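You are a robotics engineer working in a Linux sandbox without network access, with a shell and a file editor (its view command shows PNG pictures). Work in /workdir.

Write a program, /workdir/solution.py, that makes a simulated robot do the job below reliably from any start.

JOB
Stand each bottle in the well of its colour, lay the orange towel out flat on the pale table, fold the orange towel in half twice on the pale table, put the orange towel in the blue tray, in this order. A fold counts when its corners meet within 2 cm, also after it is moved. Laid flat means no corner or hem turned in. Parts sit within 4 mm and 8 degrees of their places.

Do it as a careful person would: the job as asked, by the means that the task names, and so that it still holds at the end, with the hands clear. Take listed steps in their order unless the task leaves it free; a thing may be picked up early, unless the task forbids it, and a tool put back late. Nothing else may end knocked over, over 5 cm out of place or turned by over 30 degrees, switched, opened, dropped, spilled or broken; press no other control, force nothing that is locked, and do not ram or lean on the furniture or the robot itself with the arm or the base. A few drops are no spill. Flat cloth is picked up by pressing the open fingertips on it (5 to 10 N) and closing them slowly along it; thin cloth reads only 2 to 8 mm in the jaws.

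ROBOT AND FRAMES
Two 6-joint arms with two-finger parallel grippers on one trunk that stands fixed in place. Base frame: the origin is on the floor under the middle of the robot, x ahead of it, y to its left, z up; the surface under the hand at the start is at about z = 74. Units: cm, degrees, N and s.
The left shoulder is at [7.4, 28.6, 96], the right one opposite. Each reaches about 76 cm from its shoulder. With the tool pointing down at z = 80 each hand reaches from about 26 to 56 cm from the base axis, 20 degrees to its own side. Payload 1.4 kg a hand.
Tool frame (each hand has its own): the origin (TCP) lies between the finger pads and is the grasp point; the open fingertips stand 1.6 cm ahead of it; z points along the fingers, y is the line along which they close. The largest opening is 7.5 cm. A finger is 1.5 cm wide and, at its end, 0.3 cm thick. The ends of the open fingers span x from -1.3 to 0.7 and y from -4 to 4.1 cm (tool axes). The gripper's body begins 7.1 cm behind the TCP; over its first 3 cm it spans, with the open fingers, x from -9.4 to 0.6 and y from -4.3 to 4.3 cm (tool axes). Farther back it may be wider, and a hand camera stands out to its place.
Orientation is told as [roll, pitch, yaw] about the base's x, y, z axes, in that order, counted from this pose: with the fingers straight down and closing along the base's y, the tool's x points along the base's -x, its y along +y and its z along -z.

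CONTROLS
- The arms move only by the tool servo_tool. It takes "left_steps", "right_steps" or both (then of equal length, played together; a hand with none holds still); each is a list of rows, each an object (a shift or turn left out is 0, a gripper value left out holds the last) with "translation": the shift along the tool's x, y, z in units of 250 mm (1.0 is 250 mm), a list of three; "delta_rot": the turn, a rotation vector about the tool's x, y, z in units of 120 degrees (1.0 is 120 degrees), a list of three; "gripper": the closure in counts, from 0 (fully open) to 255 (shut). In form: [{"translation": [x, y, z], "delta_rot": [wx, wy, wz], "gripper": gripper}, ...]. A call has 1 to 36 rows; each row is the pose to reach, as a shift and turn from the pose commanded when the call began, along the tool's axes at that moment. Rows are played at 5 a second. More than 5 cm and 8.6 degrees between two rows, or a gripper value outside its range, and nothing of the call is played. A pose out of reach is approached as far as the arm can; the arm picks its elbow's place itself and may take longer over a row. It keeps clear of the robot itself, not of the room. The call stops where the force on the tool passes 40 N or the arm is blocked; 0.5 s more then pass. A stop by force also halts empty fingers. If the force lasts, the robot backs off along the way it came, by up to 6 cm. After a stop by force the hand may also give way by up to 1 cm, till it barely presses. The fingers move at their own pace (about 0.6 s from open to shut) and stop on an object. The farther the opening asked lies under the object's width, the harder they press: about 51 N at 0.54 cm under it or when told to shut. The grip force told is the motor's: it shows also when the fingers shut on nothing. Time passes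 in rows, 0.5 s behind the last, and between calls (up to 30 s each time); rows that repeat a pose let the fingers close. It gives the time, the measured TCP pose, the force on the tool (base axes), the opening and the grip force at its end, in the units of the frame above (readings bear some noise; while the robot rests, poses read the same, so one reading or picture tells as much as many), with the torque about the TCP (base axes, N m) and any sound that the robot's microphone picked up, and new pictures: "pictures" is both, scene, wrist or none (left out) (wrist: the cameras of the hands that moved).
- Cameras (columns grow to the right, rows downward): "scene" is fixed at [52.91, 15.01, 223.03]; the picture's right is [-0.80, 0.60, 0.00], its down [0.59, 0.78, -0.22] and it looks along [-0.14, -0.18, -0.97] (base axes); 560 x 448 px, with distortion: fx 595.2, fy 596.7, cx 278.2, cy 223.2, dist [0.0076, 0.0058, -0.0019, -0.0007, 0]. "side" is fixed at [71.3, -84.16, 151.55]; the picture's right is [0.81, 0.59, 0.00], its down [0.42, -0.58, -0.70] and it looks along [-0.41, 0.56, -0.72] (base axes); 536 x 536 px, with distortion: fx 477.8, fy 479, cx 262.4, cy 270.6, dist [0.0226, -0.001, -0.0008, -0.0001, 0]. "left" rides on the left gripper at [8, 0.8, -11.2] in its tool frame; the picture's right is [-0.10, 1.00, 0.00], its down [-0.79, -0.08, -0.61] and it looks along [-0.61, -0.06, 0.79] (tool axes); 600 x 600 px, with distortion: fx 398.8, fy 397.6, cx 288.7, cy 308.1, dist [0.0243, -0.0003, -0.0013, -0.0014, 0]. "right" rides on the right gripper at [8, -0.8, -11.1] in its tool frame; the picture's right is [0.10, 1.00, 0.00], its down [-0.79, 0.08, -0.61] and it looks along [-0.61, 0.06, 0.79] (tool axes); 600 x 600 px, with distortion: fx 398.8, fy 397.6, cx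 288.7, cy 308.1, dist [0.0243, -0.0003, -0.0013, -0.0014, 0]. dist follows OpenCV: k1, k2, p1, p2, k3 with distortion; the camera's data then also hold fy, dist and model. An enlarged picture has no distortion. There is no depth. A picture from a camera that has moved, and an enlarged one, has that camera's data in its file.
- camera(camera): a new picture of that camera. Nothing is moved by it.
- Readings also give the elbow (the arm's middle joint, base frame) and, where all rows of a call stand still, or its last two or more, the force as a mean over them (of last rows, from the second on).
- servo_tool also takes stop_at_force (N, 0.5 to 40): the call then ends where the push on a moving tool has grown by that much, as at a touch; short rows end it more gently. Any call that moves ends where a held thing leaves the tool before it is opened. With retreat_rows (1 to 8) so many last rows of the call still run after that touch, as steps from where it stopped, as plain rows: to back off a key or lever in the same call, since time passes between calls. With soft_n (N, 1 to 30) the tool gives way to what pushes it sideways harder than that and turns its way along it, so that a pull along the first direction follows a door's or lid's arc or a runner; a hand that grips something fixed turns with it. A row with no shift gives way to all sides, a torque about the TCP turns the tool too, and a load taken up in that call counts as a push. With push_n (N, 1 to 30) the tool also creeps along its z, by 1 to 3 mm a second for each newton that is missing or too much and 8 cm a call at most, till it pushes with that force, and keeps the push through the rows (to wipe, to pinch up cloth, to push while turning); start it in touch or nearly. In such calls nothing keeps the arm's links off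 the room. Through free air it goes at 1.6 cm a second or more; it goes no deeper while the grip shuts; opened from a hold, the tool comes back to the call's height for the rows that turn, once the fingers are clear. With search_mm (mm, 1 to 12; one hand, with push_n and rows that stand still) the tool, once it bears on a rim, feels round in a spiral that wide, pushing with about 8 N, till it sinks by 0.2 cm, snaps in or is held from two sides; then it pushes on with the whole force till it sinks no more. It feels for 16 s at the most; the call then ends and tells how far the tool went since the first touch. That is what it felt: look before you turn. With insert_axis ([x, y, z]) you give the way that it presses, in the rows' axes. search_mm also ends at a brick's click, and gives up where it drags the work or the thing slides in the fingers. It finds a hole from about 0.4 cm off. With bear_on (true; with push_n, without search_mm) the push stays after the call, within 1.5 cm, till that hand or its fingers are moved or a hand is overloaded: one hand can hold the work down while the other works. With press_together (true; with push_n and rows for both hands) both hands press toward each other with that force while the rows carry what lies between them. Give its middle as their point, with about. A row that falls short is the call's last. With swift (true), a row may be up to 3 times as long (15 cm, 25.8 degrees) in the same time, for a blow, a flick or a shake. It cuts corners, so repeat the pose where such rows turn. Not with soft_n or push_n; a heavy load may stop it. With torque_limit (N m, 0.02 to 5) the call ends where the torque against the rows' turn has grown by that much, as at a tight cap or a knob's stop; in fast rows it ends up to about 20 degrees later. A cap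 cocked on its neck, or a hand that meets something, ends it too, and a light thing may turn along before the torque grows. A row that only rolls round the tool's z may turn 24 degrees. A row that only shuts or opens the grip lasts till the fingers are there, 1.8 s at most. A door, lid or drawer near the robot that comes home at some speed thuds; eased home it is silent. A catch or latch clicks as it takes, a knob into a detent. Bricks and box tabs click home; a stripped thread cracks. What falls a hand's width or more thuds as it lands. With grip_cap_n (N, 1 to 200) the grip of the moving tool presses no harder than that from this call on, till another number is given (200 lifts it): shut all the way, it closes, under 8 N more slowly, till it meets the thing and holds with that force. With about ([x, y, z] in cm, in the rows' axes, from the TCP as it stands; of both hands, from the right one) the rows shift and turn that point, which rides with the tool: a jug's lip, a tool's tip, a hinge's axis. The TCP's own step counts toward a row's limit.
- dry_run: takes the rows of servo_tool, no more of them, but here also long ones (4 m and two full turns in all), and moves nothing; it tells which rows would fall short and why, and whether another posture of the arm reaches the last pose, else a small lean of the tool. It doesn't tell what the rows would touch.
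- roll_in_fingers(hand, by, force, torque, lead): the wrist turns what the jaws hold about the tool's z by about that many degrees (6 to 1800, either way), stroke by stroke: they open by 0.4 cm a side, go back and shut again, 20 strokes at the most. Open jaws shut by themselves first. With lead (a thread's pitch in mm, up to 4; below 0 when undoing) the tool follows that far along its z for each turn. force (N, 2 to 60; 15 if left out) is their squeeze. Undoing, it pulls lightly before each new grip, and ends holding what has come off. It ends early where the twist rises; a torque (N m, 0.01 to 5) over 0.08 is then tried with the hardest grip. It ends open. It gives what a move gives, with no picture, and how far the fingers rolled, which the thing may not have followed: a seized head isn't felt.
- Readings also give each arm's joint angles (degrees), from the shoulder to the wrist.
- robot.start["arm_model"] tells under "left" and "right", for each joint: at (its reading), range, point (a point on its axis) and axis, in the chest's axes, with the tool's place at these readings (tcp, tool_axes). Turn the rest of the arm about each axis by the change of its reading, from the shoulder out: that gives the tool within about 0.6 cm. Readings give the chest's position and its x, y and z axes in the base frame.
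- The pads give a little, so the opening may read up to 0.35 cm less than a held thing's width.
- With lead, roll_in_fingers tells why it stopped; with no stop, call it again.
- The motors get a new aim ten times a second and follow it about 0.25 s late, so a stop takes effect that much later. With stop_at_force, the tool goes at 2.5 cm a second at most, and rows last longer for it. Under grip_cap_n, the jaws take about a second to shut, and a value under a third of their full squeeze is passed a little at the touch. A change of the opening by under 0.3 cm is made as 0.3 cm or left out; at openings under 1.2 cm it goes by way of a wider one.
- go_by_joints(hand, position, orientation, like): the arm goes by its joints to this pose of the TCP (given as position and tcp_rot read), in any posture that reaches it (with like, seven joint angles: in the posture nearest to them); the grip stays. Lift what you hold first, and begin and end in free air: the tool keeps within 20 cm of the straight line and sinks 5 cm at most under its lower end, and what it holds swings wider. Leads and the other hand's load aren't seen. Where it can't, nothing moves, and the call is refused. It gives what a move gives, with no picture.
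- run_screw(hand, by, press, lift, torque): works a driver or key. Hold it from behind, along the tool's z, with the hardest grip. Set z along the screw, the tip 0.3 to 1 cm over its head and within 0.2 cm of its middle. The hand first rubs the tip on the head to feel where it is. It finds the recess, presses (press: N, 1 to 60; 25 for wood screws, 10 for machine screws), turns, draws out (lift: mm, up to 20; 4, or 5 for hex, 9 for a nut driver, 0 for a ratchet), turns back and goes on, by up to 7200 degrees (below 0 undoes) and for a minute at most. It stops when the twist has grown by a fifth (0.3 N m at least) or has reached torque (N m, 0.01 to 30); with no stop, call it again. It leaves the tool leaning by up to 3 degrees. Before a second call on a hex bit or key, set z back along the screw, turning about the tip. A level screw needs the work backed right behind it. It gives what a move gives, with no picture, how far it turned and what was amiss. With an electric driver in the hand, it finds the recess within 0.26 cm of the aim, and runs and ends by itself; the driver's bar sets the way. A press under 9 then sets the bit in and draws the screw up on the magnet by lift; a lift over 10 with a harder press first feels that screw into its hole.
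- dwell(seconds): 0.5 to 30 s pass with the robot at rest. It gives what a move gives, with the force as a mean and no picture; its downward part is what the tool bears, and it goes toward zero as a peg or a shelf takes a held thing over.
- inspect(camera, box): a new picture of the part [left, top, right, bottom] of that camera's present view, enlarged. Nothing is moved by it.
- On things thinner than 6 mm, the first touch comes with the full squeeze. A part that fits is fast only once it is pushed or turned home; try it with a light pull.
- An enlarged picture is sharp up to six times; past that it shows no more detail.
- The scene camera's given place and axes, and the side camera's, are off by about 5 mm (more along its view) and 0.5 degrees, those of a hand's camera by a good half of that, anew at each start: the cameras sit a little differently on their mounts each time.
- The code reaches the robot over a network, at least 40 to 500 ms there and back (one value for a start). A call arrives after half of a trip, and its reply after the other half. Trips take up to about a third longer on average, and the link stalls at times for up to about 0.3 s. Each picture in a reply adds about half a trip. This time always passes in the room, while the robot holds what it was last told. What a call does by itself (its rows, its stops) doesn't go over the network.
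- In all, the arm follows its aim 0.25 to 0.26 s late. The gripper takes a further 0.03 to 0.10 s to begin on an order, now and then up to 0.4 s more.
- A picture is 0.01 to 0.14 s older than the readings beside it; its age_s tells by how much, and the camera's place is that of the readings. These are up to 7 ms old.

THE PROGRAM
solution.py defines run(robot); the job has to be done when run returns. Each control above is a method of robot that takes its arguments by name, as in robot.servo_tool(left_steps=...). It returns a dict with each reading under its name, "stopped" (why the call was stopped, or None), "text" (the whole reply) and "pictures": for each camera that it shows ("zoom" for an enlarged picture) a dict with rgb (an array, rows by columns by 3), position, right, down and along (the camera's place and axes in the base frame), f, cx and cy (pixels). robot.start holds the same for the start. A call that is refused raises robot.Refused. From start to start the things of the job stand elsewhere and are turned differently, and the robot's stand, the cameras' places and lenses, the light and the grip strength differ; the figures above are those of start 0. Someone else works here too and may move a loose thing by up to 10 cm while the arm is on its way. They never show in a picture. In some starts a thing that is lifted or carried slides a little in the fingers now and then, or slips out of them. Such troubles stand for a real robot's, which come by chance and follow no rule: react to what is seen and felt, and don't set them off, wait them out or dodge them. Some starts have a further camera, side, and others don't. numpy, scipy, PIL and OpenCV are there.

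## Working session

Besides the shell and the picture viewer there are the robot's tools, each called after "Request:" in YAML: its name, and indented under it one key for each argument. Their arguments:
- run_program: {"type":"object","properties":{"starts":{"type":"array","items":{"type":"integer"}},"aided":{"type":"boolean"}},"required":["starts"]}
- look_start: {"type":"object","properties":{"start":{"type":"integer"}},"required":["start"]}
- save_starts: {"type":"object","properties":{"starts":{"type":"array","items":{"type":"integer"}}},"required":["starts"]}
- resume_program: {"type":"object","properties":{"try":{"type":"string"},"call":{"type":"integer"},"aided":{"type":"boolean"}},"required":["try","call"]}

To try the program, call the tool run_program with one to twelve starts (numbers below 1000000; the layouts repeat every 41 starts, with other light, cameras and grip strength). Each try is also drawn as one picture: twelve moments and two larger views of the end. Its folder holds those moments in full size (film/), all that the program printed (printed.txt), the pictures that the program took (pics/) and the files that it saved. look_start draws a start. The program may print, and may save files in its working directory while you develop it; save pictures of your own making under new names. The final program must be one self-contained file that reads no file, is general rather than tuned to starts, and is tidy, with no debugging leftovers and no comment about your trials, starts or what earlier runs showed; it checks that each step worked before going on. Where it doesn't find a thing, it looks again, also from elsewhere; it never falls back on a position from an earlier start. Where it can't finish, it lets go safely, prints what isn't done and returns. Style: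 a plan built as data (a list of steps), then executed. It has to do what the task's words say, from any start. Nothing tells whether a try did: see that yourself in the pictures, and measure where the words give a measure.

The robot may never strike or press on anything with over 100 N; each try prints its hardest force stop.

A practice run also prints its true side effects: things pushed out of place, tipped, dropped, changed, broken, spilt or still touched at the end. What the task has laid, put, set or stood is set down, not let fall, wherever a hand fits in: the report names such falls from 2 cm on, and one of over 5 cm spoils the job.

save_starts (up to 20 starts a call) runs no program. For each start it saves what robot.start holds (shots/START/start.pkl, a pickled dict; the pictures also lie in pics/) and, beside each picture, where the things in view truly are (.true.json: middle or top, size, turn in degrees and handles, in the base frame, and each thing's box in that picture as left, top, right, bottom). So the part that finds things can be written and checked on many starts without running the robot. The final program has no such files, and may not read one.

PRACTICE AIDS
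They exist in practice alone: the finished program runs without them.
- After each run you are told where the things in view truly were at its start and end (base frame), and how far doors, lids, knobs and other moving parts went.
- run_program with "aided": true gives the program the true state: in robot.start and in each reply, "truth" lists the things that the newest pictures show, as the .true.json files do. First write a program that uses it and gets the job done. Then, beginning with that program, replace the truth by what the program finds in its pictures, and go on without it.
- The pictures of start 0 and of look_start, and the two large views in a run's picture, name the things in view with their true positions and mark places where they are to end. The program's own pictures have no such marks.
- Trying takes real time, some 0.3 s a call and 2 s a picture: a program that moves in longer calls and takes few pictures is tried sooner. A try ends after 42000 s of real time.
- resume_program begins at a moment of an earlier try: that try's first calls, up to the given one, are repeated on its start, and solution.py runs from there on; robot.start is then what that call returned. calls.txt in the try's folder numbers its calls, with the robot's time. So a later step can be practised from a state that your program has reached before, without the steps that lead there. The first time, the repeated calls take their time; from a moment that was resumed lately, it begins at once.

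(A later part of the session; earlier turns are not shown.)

View /workdir/viz/a.jpg

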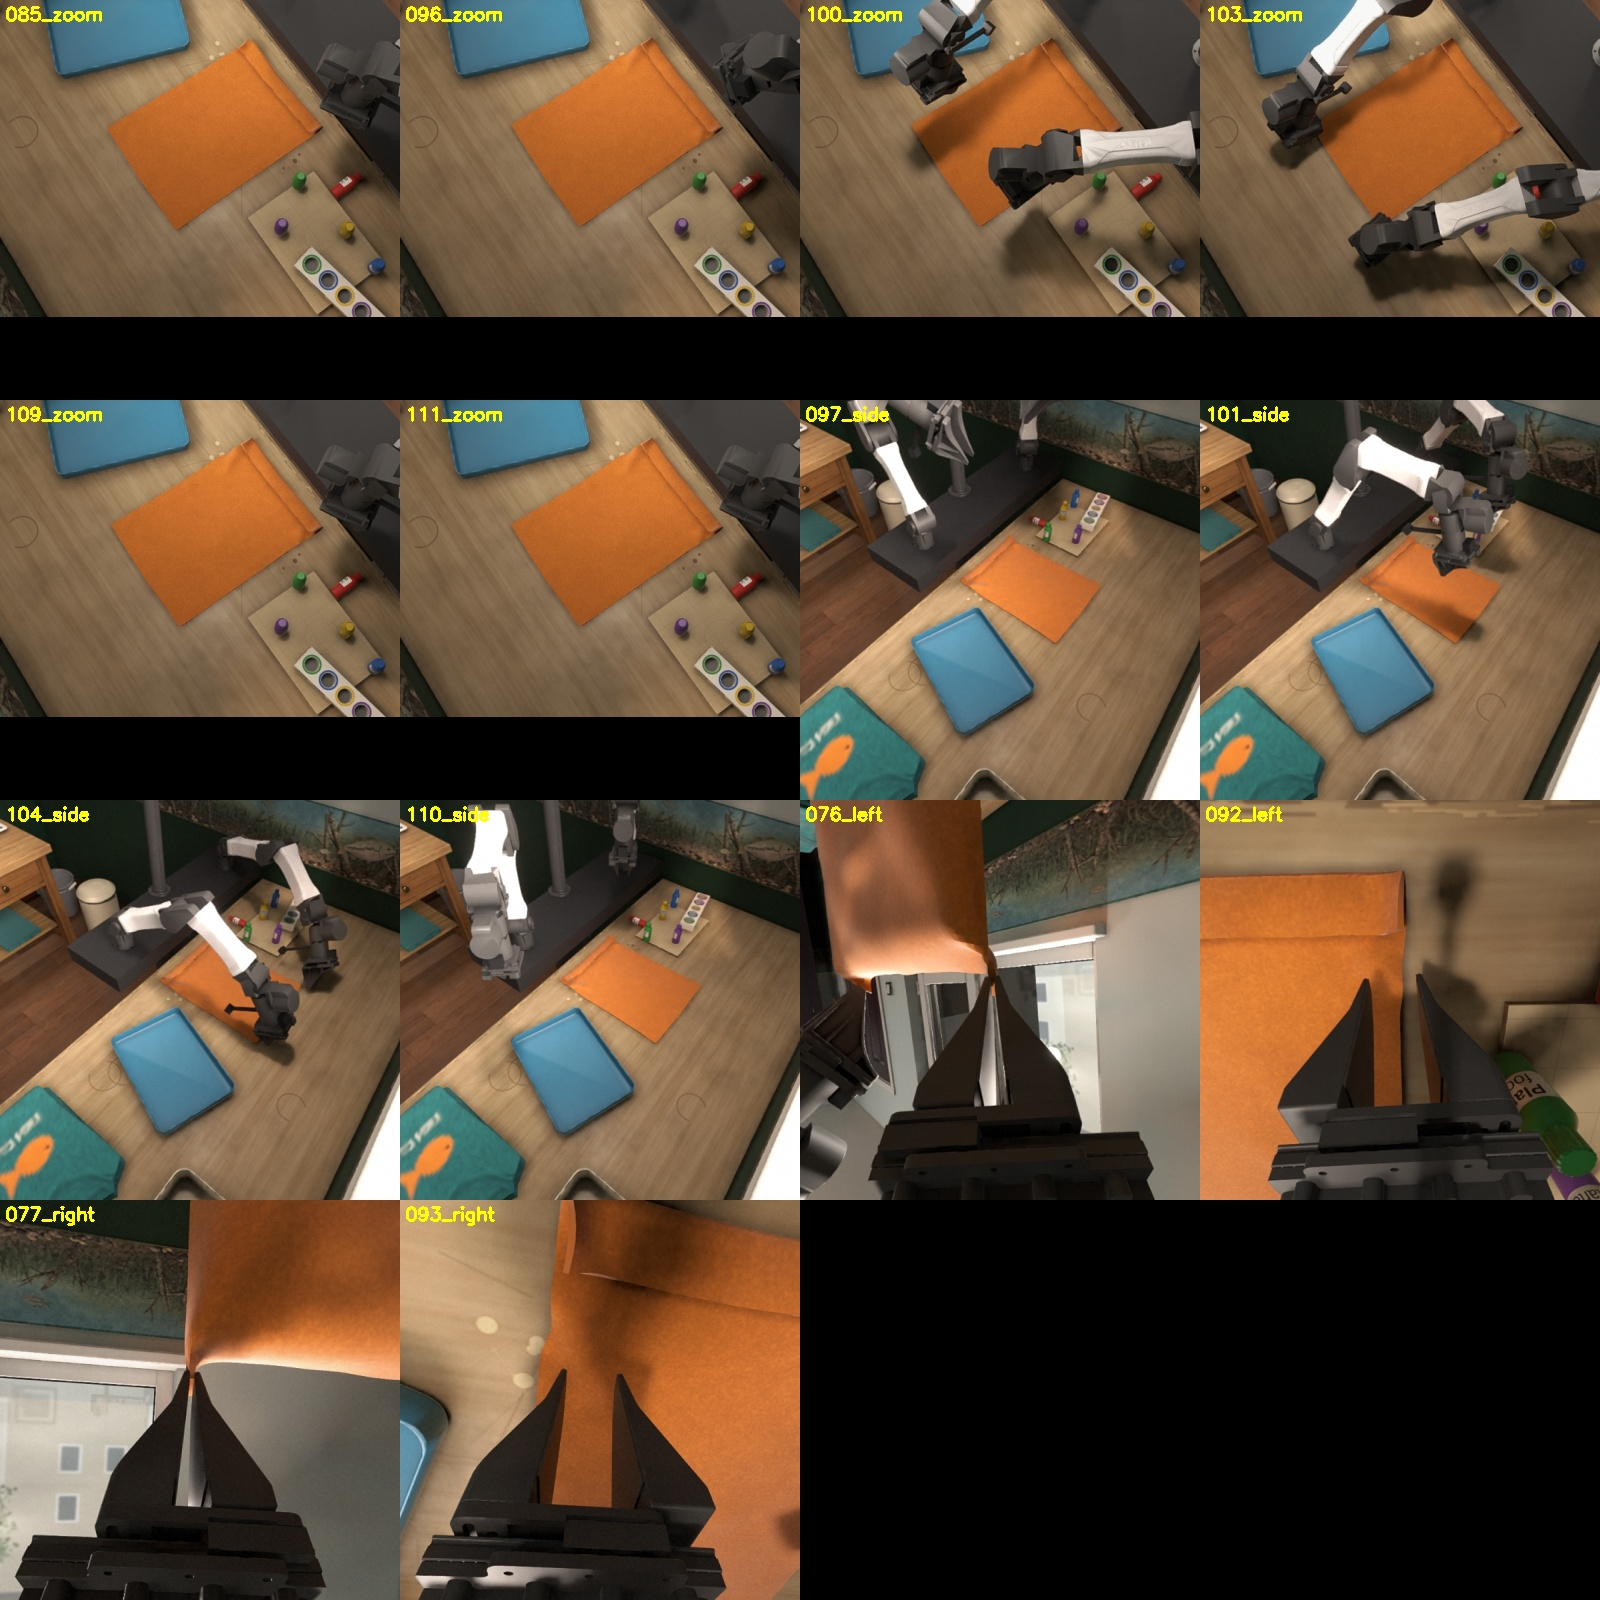

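```bash
cd /workdir
python3 - <<'E'
s=open('src/p6_cloth.py').read()
a=s.index("    rig.travel(lifted(poses, 2.5), opening=PINCH_OPENING)");b=s.index("    rig.travel(lifted(poses, 4), speed=8)")
s=s[:a]+'''    rig.travel({hand: [shifted(pose, z * UP) for z in (3, 1.5, 0.6)]
                for hand, pose in poses.items()}, opening=PINCH_OPENING, loaded=True)
    widths = [PINCH_OPENING] * 3 + [*np.linspace(PINCH_OPENING, 1.3, 9), 0]
    ways = {hand: [Pose(placed(rig.arms[hand].aim, [0.02 * k, 0, 0]), pose.R)
                   for k in range(len(widths))] for hand, pose in poses.items()}
    if rig.move(ways, opening=widths, push_n=6):
        rig.set_jaws(poses, 0.0, push_n=6)
'''+s[b:]
s=s.replace("if rig.arms[hand].opening < EMPTY_JAWS:","if not EMPTY_JAWS < rig.arms[hand].opening < 2.5:")
open('src/p6_cloth.py','w').write(s)
s=open('src/t3.py').read()
s=s.replace("bearing(e))","bearing(d))").replace("1.6*e+1.8*d","1.5*e+1.5*d").replace("(1,4),(0,1.5)","(1,4),(0,3)")
s=s.replace("    if side: rig.call('camera',camera='side')","    if side: rig.call('inspect',camera='side',box=[170,60,430,320])")
a=s.index("        yaws={h:yaw_of(a.aim.R)");b=s.index("        let_go(rig,HANDS")
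s=s[:a]+'''        yaws={'left':-90,'right':90}
        carry(rig,path((52,123),(68,122)),yaws,O,speed=12,rest=3);corners(rig,False)
        for p in ([(68,118),(62,112.5)],[(56,107),(44,96)],[(30,83)],[(22.5,77.5)]):
            carry(rig,path(*p),yaws,O,speed=12);corners(rig);dbg({h:(yaw_of(a.aim.R),a.aim.R[:,2]) for h,a in rig.arms.items()})
'''+s[b:]
s=s.replace("        fold(rig,(0,1),(2,3),30,O,get)\n","")
open('src/t3.py','w').write(s)
E
python3 dev/build.py res t3
```

```text
962 lines
```

Request:
resume_program:
  try: "006_start22"
  call: 59
  aided: true

```text
start 22: the program ran to its end; ended at 147 s after 26 calls; force stops 0; side effects: drip towel is still touched; picture: runs/009_start22/film.png
truly, at the start (base frame, cm): white bottle holder middle [39.7, 33.8, 76.3], turned 101.0 degrees; green treatment bottle middle [32.6, 8.0, 78.9], turned -40.0 degrees; blue treatment bottle middle [30.3, 32.9, 78.9], turned 127.0 degrees; yellow treatment bottle middle [30.7, 22.9, 78.9], turned 11.0 degrees; purple treatment bottle middle [42.0, 14.0, 78.9], turned -60.0 degrees; red treatment bottle middle [23.6, 14.7, 75.4], turned 90.0 degrees; orange towel middle [42.7, -13.0, 76.3], its own corners [[52.0, -13.4, 74.3], [46.7, -2.8, 74.3], [36.7, -0.6, 77.9], [33.2, -24.0, 74.3]], 27% lying open; pale table top [55.0, -29.2, 74.0], turned 90.0 degrees; towel tray top [44.6, -51.5, 74.4], turned -110.0 degrees; small project board middle [37.1, 20.6, 74.4], turned -90.0 degrees; blue tray middle [44.6, -51.5, 75.7], turned -110.0 degrees
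truly, at the end (base frame, cm): white bottle holder middle [39.7, 33.8, 76.3], turned 101.0 degrees; green treatment bottle middle [32.6, 8.0, 78.9], turned -40.0 degrees; blue treatment bottle middle [30.3, 32.9, 78.9], turned 127.0 degrees; yellow treatment bottle middle [30.7, 22.9, 78.9], turned 11.0 degrees; purple treatment bottle middle [42.0, 14.0, 78.9], turned -60.0 degrees; red treatment bottle middle [23.6, 14.7, 75.4], turned 90.0 degrees; orange towel middle [40.9, -17.7, 74.8], its own corners [[26.5, -32.5, 77.7], [24.7, -4.3, 76.7], [63.4, -3.5, 74.3], [61.4, -33.1, 74.3]], 86% lying open; pale table top [55.0, -29.2, 74.0], turned 90.0 degrees; towel tray top [44.6, -51.5, 74.4], turned -110.0 degrees; small project board middle [37.1, 20.6, 74.4], turned -90.0 degrees; blue tray middle [44.6, -51.5, 75.7], turned -110.0 degrees
trouble the left hand holds no cloth
```

```bash
cd /workdir && cut -c1-220 runs/009_start22/log.txt | sed 's/np.float64//g; s/array//g'; rm runs/009_start22/pics/0[0-6]* runs/009_start22/pics/07[0-8]*;  python3 dev/m.py 009_start22 5 340 '*'
```

```text
[5 114s]    mv l tip [ 68.05  -1.27 122.02] err [ 0.07 -0.64  0.01] 1.46 F [-4.1  0.2 -2.5] w 0.23   
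[5 114s]    mv r tip [ 68.21 -26.86 121.81] err [ 0.22  0.52 -0.17] 1.25 F [-2.5  1.4 -1.6] w 0.25   
[6 114s] towel {'centre': [67.9, -16.6, 101.5], 'top_z': 123.0, 'own_corners': [[69.6, -24.6, 122.1], [68.4, -2.3, 122.5], [66.4, -3.9, 78.0], [67.4, -33.2, 80.7]], 'lies_open': 0.11}
[7 116s]    mv l tip [ 62.16  -1.03 113.22] err [ 0.16 -0.4   0.69] 1.38 F [ 5.6 -4.   1.8] w 0.23   
[7 116s]    mv r tip [ 62.24 -27.12 112.69] err [0.24 0.25 0.19] 1.43 F [5.6 2.6 3.2] w 0.25   
[9 116s] towel {'centre': [63.0, -16.5, 92.6], 'top_z': 113.6, 'own_corners': [[63.4, -25.0, 112.6], [62.5, -1.9, 113.6], [67.2, -2.6, 74.3], [69.5, -32.0, 74.3]], 'lies_open': 0.16}
[9 116s] {'left': ((-90.00084436392294), ([ 0.63, -0.63, -0.44])), 'right': ((89.99700949928943), ([ 0.7 ,  0.23, -0.68]))}
[10 120s]    mv l tip [44.36 -1.74 96.46] err [ 0.34 -1.08  0.45] 2.62 F [ 4.2 -6.6  1.4] w 0.23   
[10 120s]    mv r tip [ 44.73 -26.98  96.01] err [0.73 0.4  0.05] 1.69 F [2.5 4.8 0.8] w 0.25   
[12 120s] towel {'centre': [51.3, -16.9, 81.4], 'top_z': 97.3, 'own_corners': [[46.2, -25.3, 95.9], [45.1, -2.6, 96.4], [67.3, -2.6, 74.3], [68.5, -32.2, 74.3]], 'lies_open': 0.54}
[12 120s] {'left': ((-90.00116169633468), ([ 0.26, -0.26, -0.93])), 'right': ((90.00228172400412), ([ 0.26, -0.  , -0.97]))}
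[13 123s]    mv l tip [30.89 -2.06 83.28] err [ 0.86 -1.39  0.31] 3.8 F [ 0.6 -3.4  0.5] w 0.23   
[13 123s]    mv r tip [ 30.83 -26.9   82.99] err [0.82 0.45 0.03] 2.66 F [ 0.1  3.6 -0.5] w 0.23   
[15 123s] towel {'centre': [46.4, -16.9, 76.1], 'top_z': 84.2, 'own_corners': [[32.4, -25.5, 82.8], [31.9, -2.8, 82.9], [67.4, -2.7, 74.3], [67.8, -32.4, 74.3]], 'lies_open': 0.82}
[15 123s] {'left': ((-89.99999798603247), ([-0.,  0., -1.])), 'right': ((89.99749317606027), ([-0.26, -0.  , -0.97]))}
[16 125s]    mv l tip [23.33 -2.03 77.33] err [ 0.81 -1.36 -0.14] 4.44 F [-2.2 -1.5  1.8] w 0.23   
[16 125s]    mv r tip [ 23.44 -26.79  77.26] err [ 0.94  0.54 -0.2 ] 3.01 F [ 1.9  3.6 -2. ] w 0.25   
[18 125s] towel {'centre': [41.7, -16.5, 74.6], 'top_z': 78.2, 'own_corners': [[25.2, -25.6, 76.8], [24.3, -2.7, 76.9], [64.1, -2.7, 74.3], [63.5, -32.4, 74.3]], 'lies_open': 0.9}
[18 125s] {'left': ((-89.99638709490247), ([-0.26,  0.  , -0.97])), 'right': ((89.99685860662919), ([-0.26, -0.  , -0.97]))}
[19 127s]    mv l tip [22.72 -0.38 77.57] err [0.24 0.2  0.07] 0.14 F [0.  0.2 0.5] w 3.53   
[19 127s]    mv r tip [ 23.02 -27.74  77.35] err [ 0.59 -0.35 -0.12] 0.94 F [ 1.5  0.4 -0.5] w 3.55   
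[20 129s]    mv l tip [22.62 -0.41 87.87] err [ 0.15  0.16 -0.13] 0.2 F [ 0.6 -0.3 -1.1] w 3.53   
[20 129s]    mv r tip [ 22.67 -27.91  88.07] err [ 0.27 -0.52  0.09] 0.75 F [ 0.6  0.7 -0.5] w 3.55   
[21 133s]    mv l tip [19.18  7.56 98.2 ] err [0.19 0.08 0.17] 0.25 F [ 1.  -0.8  0.8] w 3.53   
[21 133s]    mv r tip [ 22.86 -49.72  97.78] err [ 0.18  0.19 -0.23] 0.44 F [ 2.1 -1.4  0.7] w 3.55   
[22 133s] towel {'centre': [41.6, -17.1, 74.4], 'top_z': 77.5, 'own_corners': [[24.5, -30.2, 77.4], [24.6, -3.5, 77.5], [64.1, -2.7, 74.3], [63.4, -32.4, 74.3]], 'lies_open': 0.93}
[22 133s] cost 0.01 {'left': ((-90.2145899311294), ([ 0.,  0., -1.])), 'right': ((89.7854100688706), ([ 0.,  0., -1.]))}
[23 138s]    mv l tip [26.33 -4.76 88.2 ] err [0.24 0.24 0.21] 0.29 F [-1.6  2.9 -0.7] w 4.51   
[23 138s]    mv r tip [ 26.14 -28.55  87.79] err [ 0.16  0.2  -0.21] 0.22 F [-1.3 -0.7 -0.6] w 4.54   
[24 140s]    mv l tip [26.33 -4.91 75.  ] err [0.23 0.09 0.41] 0.38 F [ 0.1 -1.7  4.8] w 4.51   
[24 140s]    mv r tip [ 26.12 -28.63  74.5 ] err [ 0.14  0.11 -0.09] 0.69 F [0.5 0.9 7.5] w 4.54   
[25 146s]    mv l tip [25.92 -4.59 74.76] err [-0.12  0.16  0.15] 0.99 F [-0.8 -2.2  9.6] w 0.0 {'push_n': 6}  
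[25 146s]    mv r tip [ 25.99 -28.94  74.37] err [ 0.05  0.06 -0.22] 0.57 F [-0.2  1.2  8.4] w 0.42 {'push_n': 6}  
[26 147s]    mv l tip [26.4  -4.89 77.5 ] err [ 0.33  0.11 -0.51] 0.29 F [ 0.2  0.  -1.9] w 0.0   
[26 147s]    mv r tip [ 26.02 -28.7   77.87] err [ 0.04  0.03 -0.12] 0.6 F [ 0.9  0.  -1.5] w 0.42   
11 picturesrm: cannot remove 'runs/009_start22/pics/0[0-6]*': No such file or directory
```

View /workdir/viz/a.jpg

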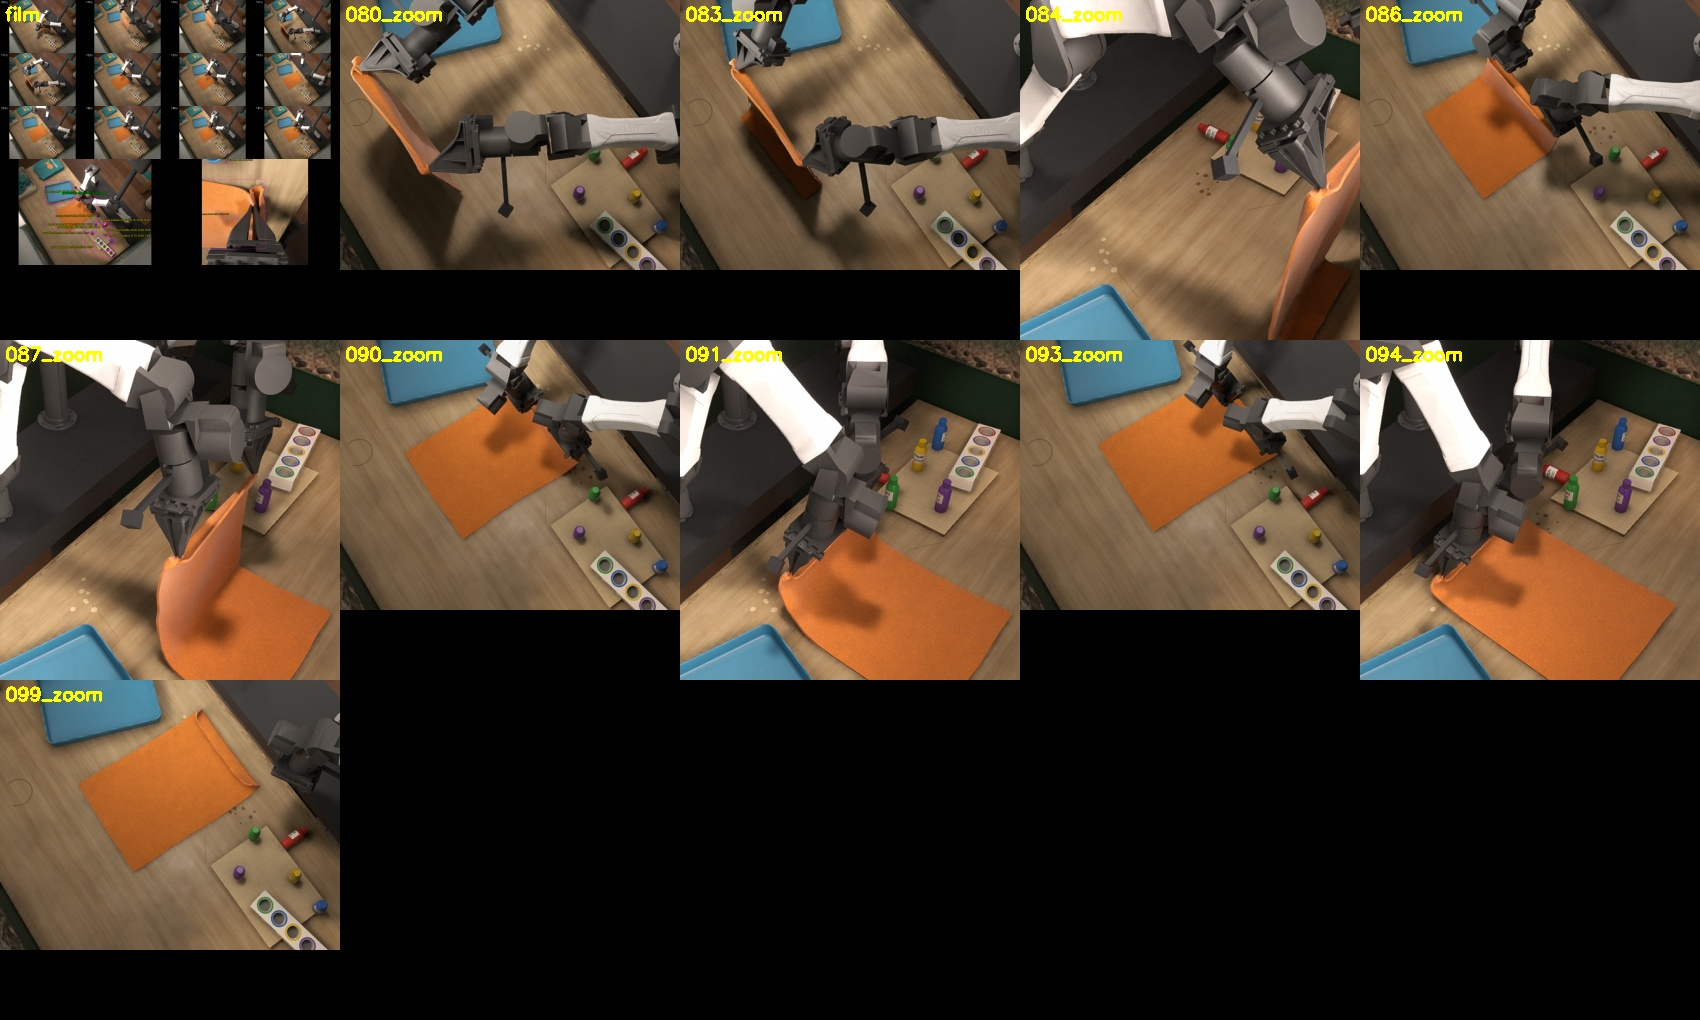

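```bash
cd /workdir && ls runs/009_start22/film | tr '\n' ' ' && python3 - <<'E'
import cv2,sys,glob
sys.path.insert(0,'dev');from common import *
d='runs/009_start22/'
a=cv2.imread(d+'pics/099_zoom.png')[:,:,::-1];h,w=a.shape[:2]
a=a[int(h*.05):int(h*.5),int(w*.45):int(w*.85)]
f=cv2.imread(d+'film.png')[:,:,::-1];H,W=f.shape[:2]
b=f[int(H*.6):,int(W*.58):int(W*.92)]
c=cv2.imread(d+'pics/087_zoom.png')[:,:,::-1];h,w=c.shape[:2];c=c[int(h*.35):,int(w*.3):int(w*.95)]
montage([a,b,c],3,'viz/a.jpg',None,520)
E
```

```text
00_105s.png 01_110s.png 02_110s.png 03_117s.png 04_117s.png 05_123s.png 06_123s.png 07_133s.png 08_133s.png 09_146s.png 10_146s.png 11_147s.png 
```

View /workdir/viz/a.jpg

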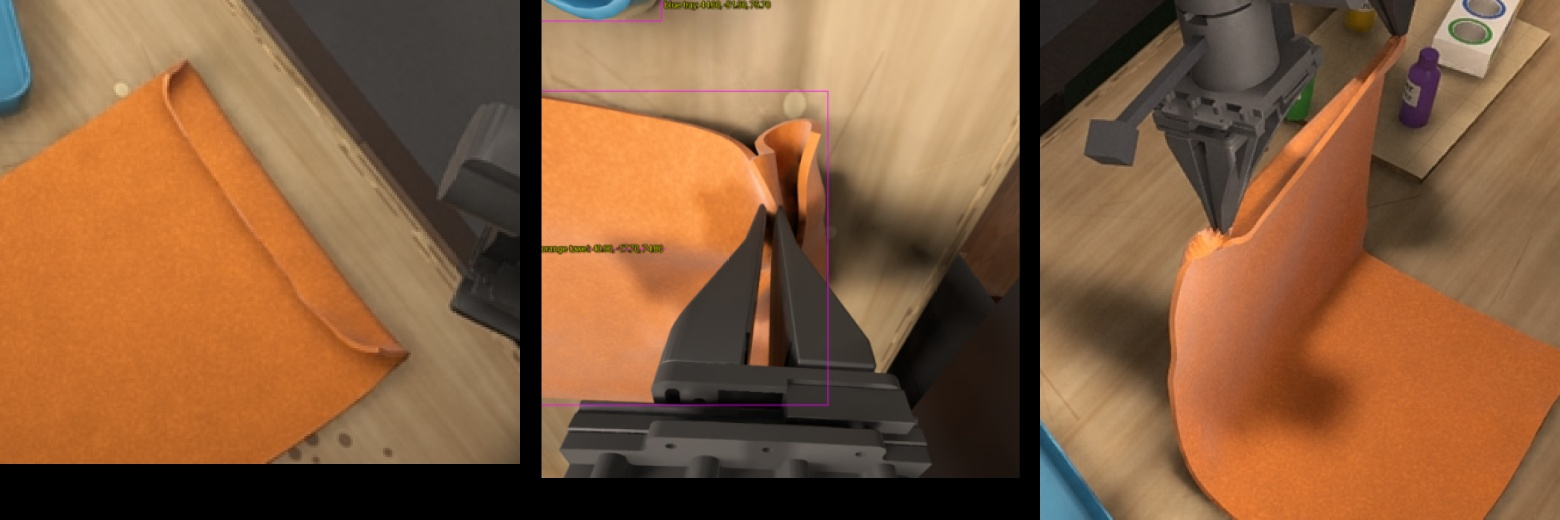

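```bash
cd /workdir
python3 - <<'E'
s=open('src/t3.py').read()
head=s[:s.index('def fold(')]
open('src/tcommon.py','w').write(head)
open('src/t4.py','w').write('''
def creep(rig,hands,widths,**k):
    ways={h:[Pose(placed(rig.arms[h].aim,[0.02*(i%2),0,0]),rig.arms[h].aim.R) for i in range(1,len(widths)+1)] for h in hands}
    return rig.move(ways,opening=widths,**k)
def trial(rig,O,V,op,spread=True):
    c=np.array(truth('orange towel')['own_corners']);poses={};D={}
    for h,(kind,inset,side) in V.items():
        i,j=(2,3) if h=='left' else (3,2)
        e=unit(at_height(c[j]-c[i],0));d=np.cross(UP,e);d*=np.sign(d[0])
        u=unit(d+e) if kind=='diag' else d
        p=at_height(c[i]+inset*u+(0 if kind=='diag' else 1.2)*e,74+np.sin(np.radians(side))*op/2)
        opts=[tip_pose(p,attitude(bearing(u)-90*s,0,s*side)) for s in (1,-1)]
        poses[h]=min(opts,key=lambda P:awkwardness(rig,h,stacked([P,shifted(P,8*UP)]),O,op).sum()+1e-3*P.R[1,0]*-HANDS[h]);D[h]=u
    dbg('TRIAL',V,op)
    rig.travel({h:route(rig,h,shifted(P,8*UP),O) for h,P in poses.items()},opening=op)
    rig.travel({h:[shifted(P,z*UP) for z in (3,1.5,0.6)] for h,P in poses.items()},loaded=True)
    if any(v[2] for v in V.values()):
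        rig.travel({h:[shifted(P,-.15*UP),shifted(P,-.15*UP+2.5*D[h])] for h,P in poses.items()},speed=4,loaded=True)
        for h in V: rig.hand_view(h)
        rig.set_jaws(V,0.,loaded=True)
    elif creep(rig,V,[op]*3+[*np.arange(op,1.2,-.45),0],push_n=6): rig.set_jaws(V,0.,push_n=6)
    rig.travel({h:[shifted(P,5*UP+1.5*D[h])] for h,P in poses.items()},speed=8)
    for h in V: rig.hand_view(h)
    c=np.array(truth('orange towel')['own_corners'])
    for h in V: dbg('RESULT',h,V[h],'w',rig.arms[h].opening,'corner in tool',local(rig.arms[h].pose,c[2 if h=='left' else 3])-FINGERTIP)
    rig.travel({h:[shifted(tip_pose(at_height(placed(P,FINGERTIP),74.6 if not V[h][2] else 75.8),P.R),-1*heading(0))] for h,P in poses.items()},speed=8,loaded=True)
    if spread: creep(rig,V,[0,0,0,1.5,2.5,3.5,4.5,5.5,6.5,7.5],push_n=3)
    else: rig.set_jaws(V,2.5,loaded=True)
    rig.travel({h:[shifted(rig.arms[h].aim,-5*P.R[:,2]),shifted(P,8*UP-4*D[h]*bool(V[h][2]))] for h,P in poses.items()})
    rig.call('inspect',camera='side',box=[190,150,350,310]);t=truth('orange towel');dbg('AFTER',t['own_corners'][2:],t['lies_open'])
def run(robot):
    rig=resumed_rig(robot);O=true_obstacles();yc=-14
    try:
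        def path(*xz): return {h:[np.array([x,yc+12*s,z]) for x,z in xz] for h,s in HANDS.items()}
        yaws={'left':-90,'right':90}
        carry(rig,path((33,122)),yaws,O,speed=12,rest=3)
        carry(rig,path((33,118),(44,107),(55,96),(62,87),(62,79)),yaws,O,speed=14)
        let_go(rig,HANDS,O);corners(rig,False)
    except Trouble as e: print('trouble',e)
    for V,op,sp in (({'left':('diag',0.3,0),'right':('perp',0.3,0)},3.,False),({'left':('diag',0.,45),'right':('diag',0.3,30)},3.,False),({'left':('diag',1.3,0),'right':('perp',1.5,0)},4.5,True),({'left':('diag',3,0),'right':('perp',3.2,0)},7.4,True)):
        try: trial(rig,O,V,op,sp)
        except Trouble as e: print('trouble',e);rig.set_jaws(HANDS,4.);raise_hands(rig,O)
''')
E
python3 dev/build.py res tcommon t4
```

```text
974 lines
```

Request:
resume_program:
  try: "006_start22"
  call: 59
  aided: true

```text
start 22: the program ran to its end; ended at 216 s after 44 calls; force stops 1, the hardest at 40 N; side effects: none; picture: runs/010_start22/film.png
truly, at the start (base frame, cm): white bottle holder middle [39.7, 33.8, 76.3], turned 101.0 degrees; green treatment bottle middle [32.6, 8.0, 78.9], turned -40.0 degrees; blue treatment bottle middle [30.3, 32.9, 78.9], turned 127.0 degrees; yellow treatment bottle middle [30.7, 22.9, 78.9], turned 11.0 degrees; purple treatment bottle middle [42.0, 14.0, 78.9], turned -60.0 degrees; red treatment bottle middle [23.6, 14.7, 75.4], turned 90.0 degrees; orange towel middle [42.7, -13.0, 76.3], its own corners [[52.0, -13.4, 74.3], [46.7, -2.8, 74.3], [36.7, -0.6, 77.9], [33.2, -24.0, 74.3]], 27% lying open; pale table top [55.0, -29.2, 74.0], turned 90.0 degrees; towel tray top [44.6, -51.5, 74.4], turned -110.0 degrees; small project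 board middle [37.1, 20.6, 74.4], turned -90.0 degrees; blue tray middle [44.6, -51.5, 75.7], turned -110.0 degrees
truly, at the end (base frame, cm): white bottle holder middle [39.7, 33.8, 76.3], turned 101.0 degrees; green treatment bottle middle [32.6, 8.0, 78.9], turned -40.0 degrees; blue treatment bottle middle [30.3, 32.9, 78.9], turned 127.0 degrees; yellow treatment bottle middle [30.7, 22.9, 78.9], turned 11.0 degrees; purple treatment bottle middle [42.0, 14.0, 78.9], turned -60.0 degrees; red treatment bottle middle [23.6, 14.7, 75.4], turned 90.0 degrees; orange towel middle [45.5, -16.6, 74.7], its own corners [[64.6, -30.2, 74.5], [59.2, -1.6, 75.9], [35.2, -2.3, 74.3], [37.7, -31.4, 74.3]], 67% lying open; pale table top [55.0, -29.2, 74.0], turned 90.0 degrees; towel tray top [44.6, -51.5, 74.4], turned -110.0 degrees; blue tray middle [44.6, -51.5, 75.7], turned -110.0 degrees; small project board middle [37.1, 20.6, 74.4], turned -90.0 degrees
trouble stopped in row 3 (left hand): the force on the tool passed its limit at 40 N (the readings are from after the stop); the commanded pose is now the measured one
```

```bash
cd /workdir && grep -E "TRIAL|RESULT|AFTER|towel|push_n|stopped|reach" runs/010_start22/log.txt | cut -c1-200 | sed 's/np.float64//g; s/array//g'; rm runs/010_start22/pics/07[0-8]*;  python3 dev/m.py 010_start22 5 340 '[01]*'
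```

```text
[9 121s] towel {'centre': [49.2, -16.8, 74.6], 'top_z': 77.3, 'own_corners': [[64.0, -30.3, 77.3], [64.8, -2.3, 77.2], [34.0, -2.6, 74.3], [36.2, -31.7, 74.3]], 'lies_open': 0.76}
[9 121s] TRIAL {'left': ('diag', 0.3, 0), 'right': ('perp', 0.3, 0)} 3.0
[12 128s]    mv l tip [35.13 -3.09 74.36] err [ 0.89 -0.29 -0.21] 1.49 F [-1.4  0.5  8.8] w 0.21 {'push_n': 6}  
[12 128s]    mv r tip [ 35.72 -30.6   74.29] err [-0.58 -0.1  -0.35] 1.72 F [-1.6  1.9  7.9] w 0.0 {'push_n': 6}  
[15 130s] RESULT left ('diag', 0.3, 0) w 0.21 corner in tool [ 0.68 -0.84  4.09]
[15 130s] RESULT right ('perp', 0.3, 0) w 0.0 corner in tool [0.66 1.59 4.56]
[19 134s] AFTER [[34.9, -2.4, 74.3], [35.1, -31.1, 74.3]] 0.71
[19 134s] TRIAL {'left': ('diag', 0.0, 45), 'right': ('diag', 0.3, 30)} 3.0
[22 142s]    mv l tip [34.95 -2.43 75.63] err [-1.77  1.72  0.7 ] 1.4 F [-0.2  0.9  0.6] w 3.0  stopped in row 3 (left hand): the force on the tool passed its limit at 40 N (the readings are from afte
[22 142s]    mv r tip [ 35.97 -30.14  75.37] err [-1.15 -1.21  0.68] 1.85 F [ 1.5  0.  -0.7] w 3.0  stopped in row 3 (left hand): the force on the tool passed its limit at 40 N (the readings are from 
[24 145s] TRIAL {'left': ('diag', 1.3, 0), 'right': ('perp', 1.5, 0)} 4.5
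[27 160s]    mv l tip [36.59 -3.71 74.39] err [ 0.64 -0.41 -0.18] 1.72 F [-0.2 -0.2  6.9] w 0.48 {'push_n': 6}  ['stops so far: 1, the hardest at 40 N']
[27 160s]    mv r tip [ 36.57 -29.98  74.19] err [-0.12 -0.18 -0.42] 0.82 F [-0.9  0.7  8.4] w 0.42 {'push_n': 6}  ['stops so far: 1, the hardest at 40 N']
[30 162s] RESULT left ('diag', 1.3, 0) w 0.44 corner in tool [ 0.15 -0.58  3.96]
[30 162s] RESULT right ('perp', 1.5, 0) w 0.42 corner in tool [ 0.95 -2.32  4.28]
[32 182s]    mv l tip [34.71 -2.93 74.67] err [-0.19  0.34  0.07] 1.01 F [-2.   2.6  5.3] w 7.48 {'push_n': 3}  ['stops so far: 1, the hardest at 40 N']
[32 182s]    mv r tip [ 36.22 -29.89  74.54] err [ 0.49 -0.08 -0.01] 1.22 F [-0.6  0.7  4.6] w 7.5 {'push_n': 3}  ['stops so far: 1, the hardest at 40 N']
[34 183s] AFTER [[37.4, -4.2, 74.3], [37.9, -30.8, 74.3]] 0.71
[34 183s] TRIAL {'left': ('diag', 3, 0), 'right': ('perp', 3.2, 0)} 7.4
[37 207s]    mv l tip [40.1  -6.83 74.46] err [ 0.52 -0.54 -0.11] 2.08 F [-0.5 -1.8  7. ] w 0.46 {'push_n': 6}  ['stops so far: 1, the hardest at 40 N']
[37 207s]    mv r tip [ 41.23 -29.44  74.11] err [ 0.2   0.11 -0.45] 0.98 F [0.4 0.6 9.3] w 0.55 {'push_n': 6}  ['stops so far: 1, the hardest at 40 N']
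[40 208s] RESULT left ('diag', 3, 0) w 0.44 corner in tool [-0.06 -1.78  3.92]
[40 208s] RESULT right ('perp', 3.2, 0) w 0.55 corner in tool [1.68 2.6  4.13]
[42 214s]    mv l tip [38.52 -6.04 74.58] err [-0.03  0.21 -0.01] 0.57 F [-1.9  2.2  3.8] w 7.5 {'push_n': 3}  ['stops so far: 1, the hardest at 40 N']
[42 214s]    mv r tip [ 40.29 -29.79  74.17] err [ 0.28 -0.22 -0.41] 0.58 F [-2.1  0.1  6.1] w 7.5 {'push_n': 3}  ['stops so far: 1, the hardest at 40 N']
[44 215s] AFTER [[35.2, -2.3, 74.3], [37.7, -31.4, 74.3]] 0.67
10 pictures
```

View /workdir/viz/a.jpg

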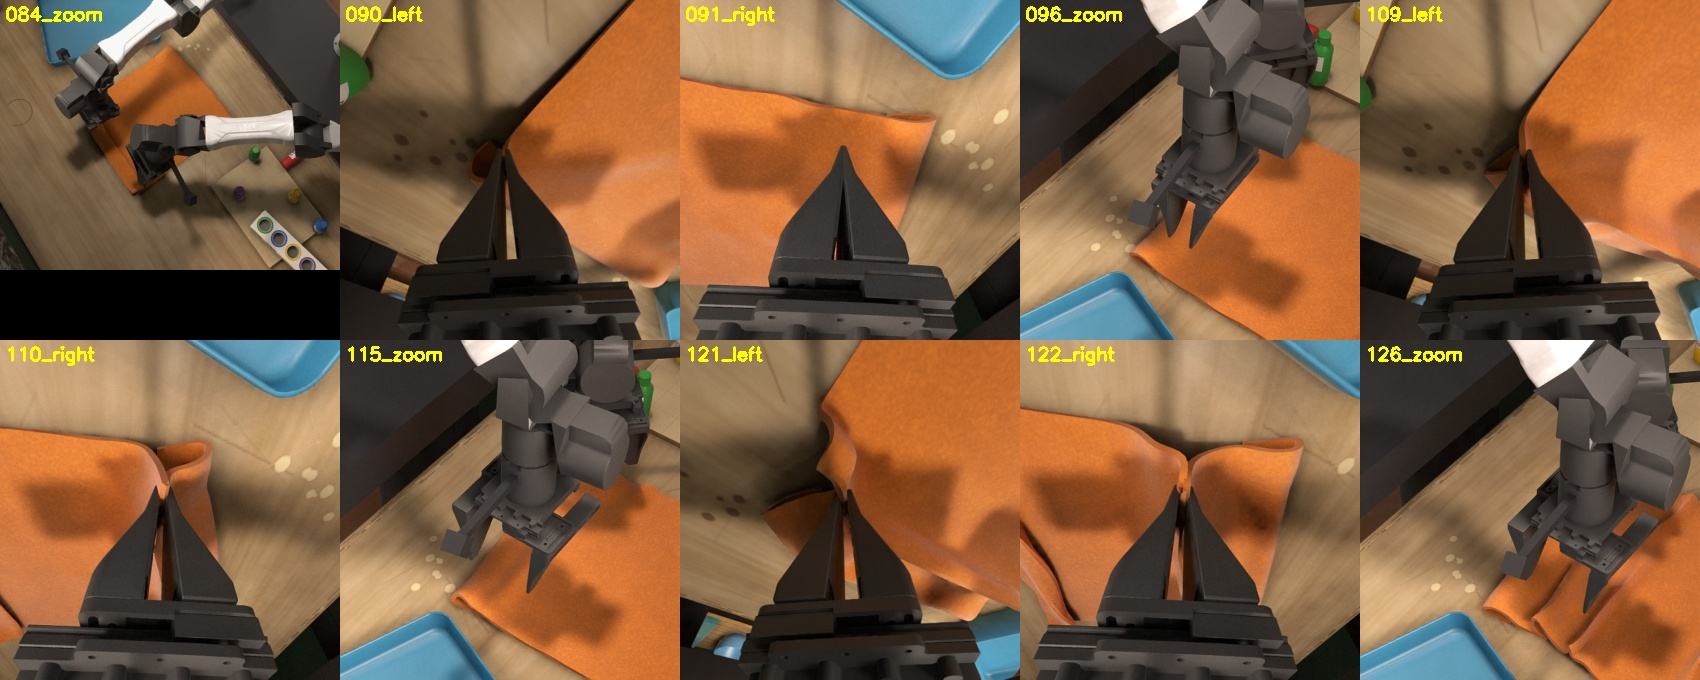

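```bash
cd /workdir
python3 - <<'E'
s=open('src/t4.py').read()
s=s.replace("0.02*(i%2)","0.12*(i%2)")
s=s.replace("""        carry(rig,path((33,122)),yaws,O,speed=12,rest=3)
        carry(rig,path((33,118),(44,107),(55,96),(62,87),(62,79)),yaws,O,speed=14)""","""        carry(rig,path((22,121)),yaws,O,speed=12,rest=3)
        carry(rig,path((40,112.5),(51,102),(64,90),(64,79)),yaws,O,speed=23)""")
a=s.index("    for V,op,sp in");b=s.index("        try: trial")
s=s[:a]+"    for V,op,sp in (({'left':('diag',0.8,0),'right':('perp',0.5,0)},3.,False),({'left':('diag',1.3,0),'right':('perp',1.3,0)},4.5,False),({'left':('diag',2.5,0),'right':('perp',2.0,0)},3.2,False)):\n"+s[b:]
s=s.replace("-1*heading(0))","0*heading(0))").replace("shifted(P,5*UP+1.5*D[h])","shifted(P,8*UP+4*heading(0))")
s=s.replace("    rig.call('inspect',camera='side',box=[190,150,350,310]);","    [rig.hand_view(h) for h in V];")
open('src/t4.py','w').write(s)
E
python3 dev/build.py res tcommon t4
```

```text
974 lines
```

Request:
resume_program:
  try: "006_start22"
  call: 59
  aided: true

```text
start 22: the program ran to its end; ended at 158 s after 32 calls; force stops 0; side effects: none; picture: runs/011_start22/film.png
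truly, at the start (base frame, cm): white bottle holder middle [39.7, 33.8, 76.3], turned 101.0 degrees; green treatment bottle middle [32.6, 8.0, 78.9], turned -40.0 degrees; blue treatment bottle middle [30.3, 32.9, 78.9], turned 127.0 degrees; yellow treatment bottle middle [30.7, 22.9, 78.9], turned 11.0 degrees; purple treatment bottle middle [42.0, 14.0, 78.9], turned -60.0 degrees; red treatment bottle middle [23.6, 14.7, 75.4], turned 90.0 degrees; orange towel middle [42.7, -13.0, 76.3], its own corners [[52.0, -13.4, 74.3], [46.7, -2.8, 74.3], [36.7, -0.6, 77.9], [33.2, -24.0, 74.3]], 27% lying open; pale table top [55.0, -29.2, 74.0], turned 90.0 degrees; towel tray top [44.6, -51.5, 74.4], turned -110.0 degrees; small project board middle [37.1, 20.6, 74.4], turned -90.0 degrees; blue tray middle [44.6, -51.5, 75.7], turned -110.0 degrees
truly, at the end (base frame, cm): white bottle holder middle [39.7, 33.8, 76.3], turned 101.0 degrees; green treatment bottle middle [32.6, 8.0, 78.9], turned -40.0 degrees; blue treatment bottle middle [30.3, 32.9, 78.9], turned 127.0 degrees; yellow treatment bottle middle [30.7, 22.9, 78.9], turned 11.0 degrees; purple treatment bottle middle [42.0, 14.0, 78.9], turned -60.0 degrees; red treatment bottle middle [23.6, 14.7, 75.4], turned 90.0 degrees; orange towel middle [51.7, -17.6, 74.6], its own corners [[61.9, -29.5, 77.9], [61.0, -2.9, 77.9], [29.4, -6.7, 74.3], [42.4, -31.1, 74.3]], 70% lying open; pale table top [55.0, -29.2, 74.0], turned 90.0 degrees; towel tray top [44.6, -51.5, 74.4], turned -110.0 degrees; blue tray middle [44.6, -51.5, 75.7], turned -110.0 degrees; small project board middle [37.1, 20.6, 74.4], turned -90.0 degrees
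trouble stopped in row 4 (left hand): the held thing left the tool; the commanded pose is now the measured one
trouble stopped in row 3 (left hand): the held thing left the tool; the commanded pose is now the measured one
```

```bash
cd /workdir && grep -E "TRIAL|RESULT|AFTER|towel|push_n|stopped|reach" runs/011_start22/log.txt | cut -c1-200 | sed 's/np.float64//g; s/array//g'; cd dev; python3 v.py 011_start22 4 340 0 99 left right
```

```text
[9 120s] towel {'centre': [52.9, -16.7, 74.6], 'top_z': 78.0, 'own_corners': [[62.9, -29.3, 77.9], [63.1, -2.6, 78.0], [30.8, -4.4, 74.6], [41.1, -30.3, 74.5]], 'lies_open': 0.73}
[9 120s] TRIAL {'left': ('diag', 0.8, 0), 'right': ('perp', 0.5, 0)} 3.0
[12 127s]    mv l tip [32.16 -4.67 74.5 ] err [ 0.61  0.02 -0.07] 1.08 F [ 0.7 -1.6  8.4] w 0.0 {'push_n': 6}  
[12 127s]    mv r tip [ 41.69 -28.8   74.54] err [0.6  0.26 0.  ] 1.42 F [0.4 1.1 9.1] w 0.69 {'push_n': 6}  
[13 129s]    mv l tip [33.53 -4.59 77.7 ] err [-1.99  0.04 -4.32] 0.51 F [0.2 0.2 0. ] w 0.0  stopped in row 4 (left hand): the held thing left the tool; the commanded pose is now the measured one 
[13 129s]    mv r tip [ 42.64 -28.99  78.01] err [-2.38 -0.03 -4.06] 0.42 F [ 0.5 -0.1 -0.6] w 0.36  stopped in row 4 (left hand): the held thing left the tool; the commanded pose is now the measured 
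[15 131s] TRIAL {'left': ('diag', 1.3, 0), 'right': ('perp', 1.3, 0)} 4.5
[18 141s]    mv l tip [32.28 -6.22 74.45] err [ 0.54 -0.16 -0.1 ] 1.95 F [-1.3  1.9  8.2] w 0.44 {'push_n': 6}  
[18 141s]    mv r tip [ 42.67 -29.39  74.01] err [ 0.4   0.37 -0.59] 1.42 F [ 1.  -0.4  6.9] w 0.63 {'push_n': 6}  
[21 143s] RESULT left ('diag', 1.3, 0) w 0.42 corner in tool [-1.22  0.13  0.27]
[21 143s] RESULT right ('perp', 1.3, 0) w 0.44 corner in tool [ 1.34 -0.91  4.34]
[26 148s] AFTER [[30.0, -5.6, 74.3], [41.1, -30.8, 74.4]] 0.7
[26 148s] TRIAL {'left': ('diag', 2.5, 0), 'right': ('perp', 2.0, 0)} 3.2
[29 155s]    mv l tip [32.34 -6.19 74.5 ] err [-0.03  0.17 -0.09] 0.45 F [-1.  -2.4  9.3] w 0.36 {'push_n': 6}  
[29 155s]    mv r tip [ 42.25 -28.93  74.12] err [-0.06 -0.15 -0.49] 0.65 F [-1.8 -1.4  6.4] w 0.44 {'push_n': 6}  
[30 156s]    mv l tip [34.03 -6.25 77.21] err [-2.25  0.15 -4.83] 0.3 F [-0.9  1.2 -0.2] w 0.0  stopped in row 3 (left hand): the held thing left the tool; the commanded pose is now the measured one 
[30 156s]    mv r tip [ 44.07 -28.9   77.01] err [-2.26 -0.08 -5.06] 0.45 F [-0.4  0.4 -0.7] w 0.4  stopped in row 3 (left hand): the held thing left the tool; the commanded pose is now the measured o
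4
```

View /workdir/viz/a.jpg

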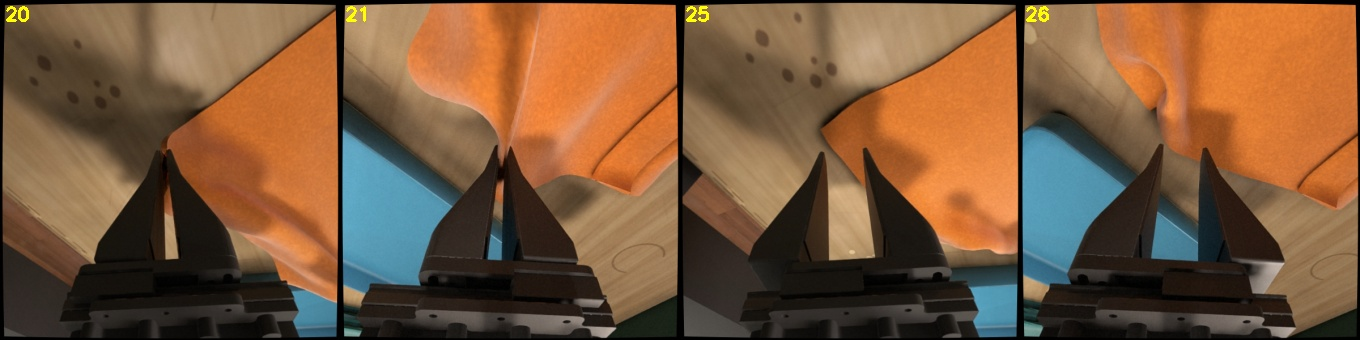

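```bash
cd /workdir
ls runs/011_start22/film runs/010_start22/film | tr '\n' ' ' && python3 - <<'E'
import cv2,sys,glob
sys.path.insert(0,'dev');from common import *
fs=sorted(glob.glob('runs/011_start22/film/*.png'))[1:5]+sorted(glob.glob('runs/011_start22/pics/*zoom.png'))[:1]+sorted(glob.glob('runs/006_start22/pics/*side.png'))[-3:-2]
montage([cv2.imread(f)[:,:,::-1] for f in fs],3,'viz/a.jpg',[f[-12:] for f in fs],520)
E
```

```text
runs/010_start22/film: 00_105s.png 01_110s.png 02_118s.png 03_125s.png 04_133s.png 05_141s.png 06_141s.png 07_149s.png 08_160s.png 09_182s.png 10_207s.png 11_216s.png  runs/011_start22/film: 00_105s.png 01_110s.png 02_110s.png 03_117s.png 04_124s.png 05_131s.png 06_131s.png 07_138s.png 08_146s.png 09_155s.png 10_155s.png 11_158s.png 
```

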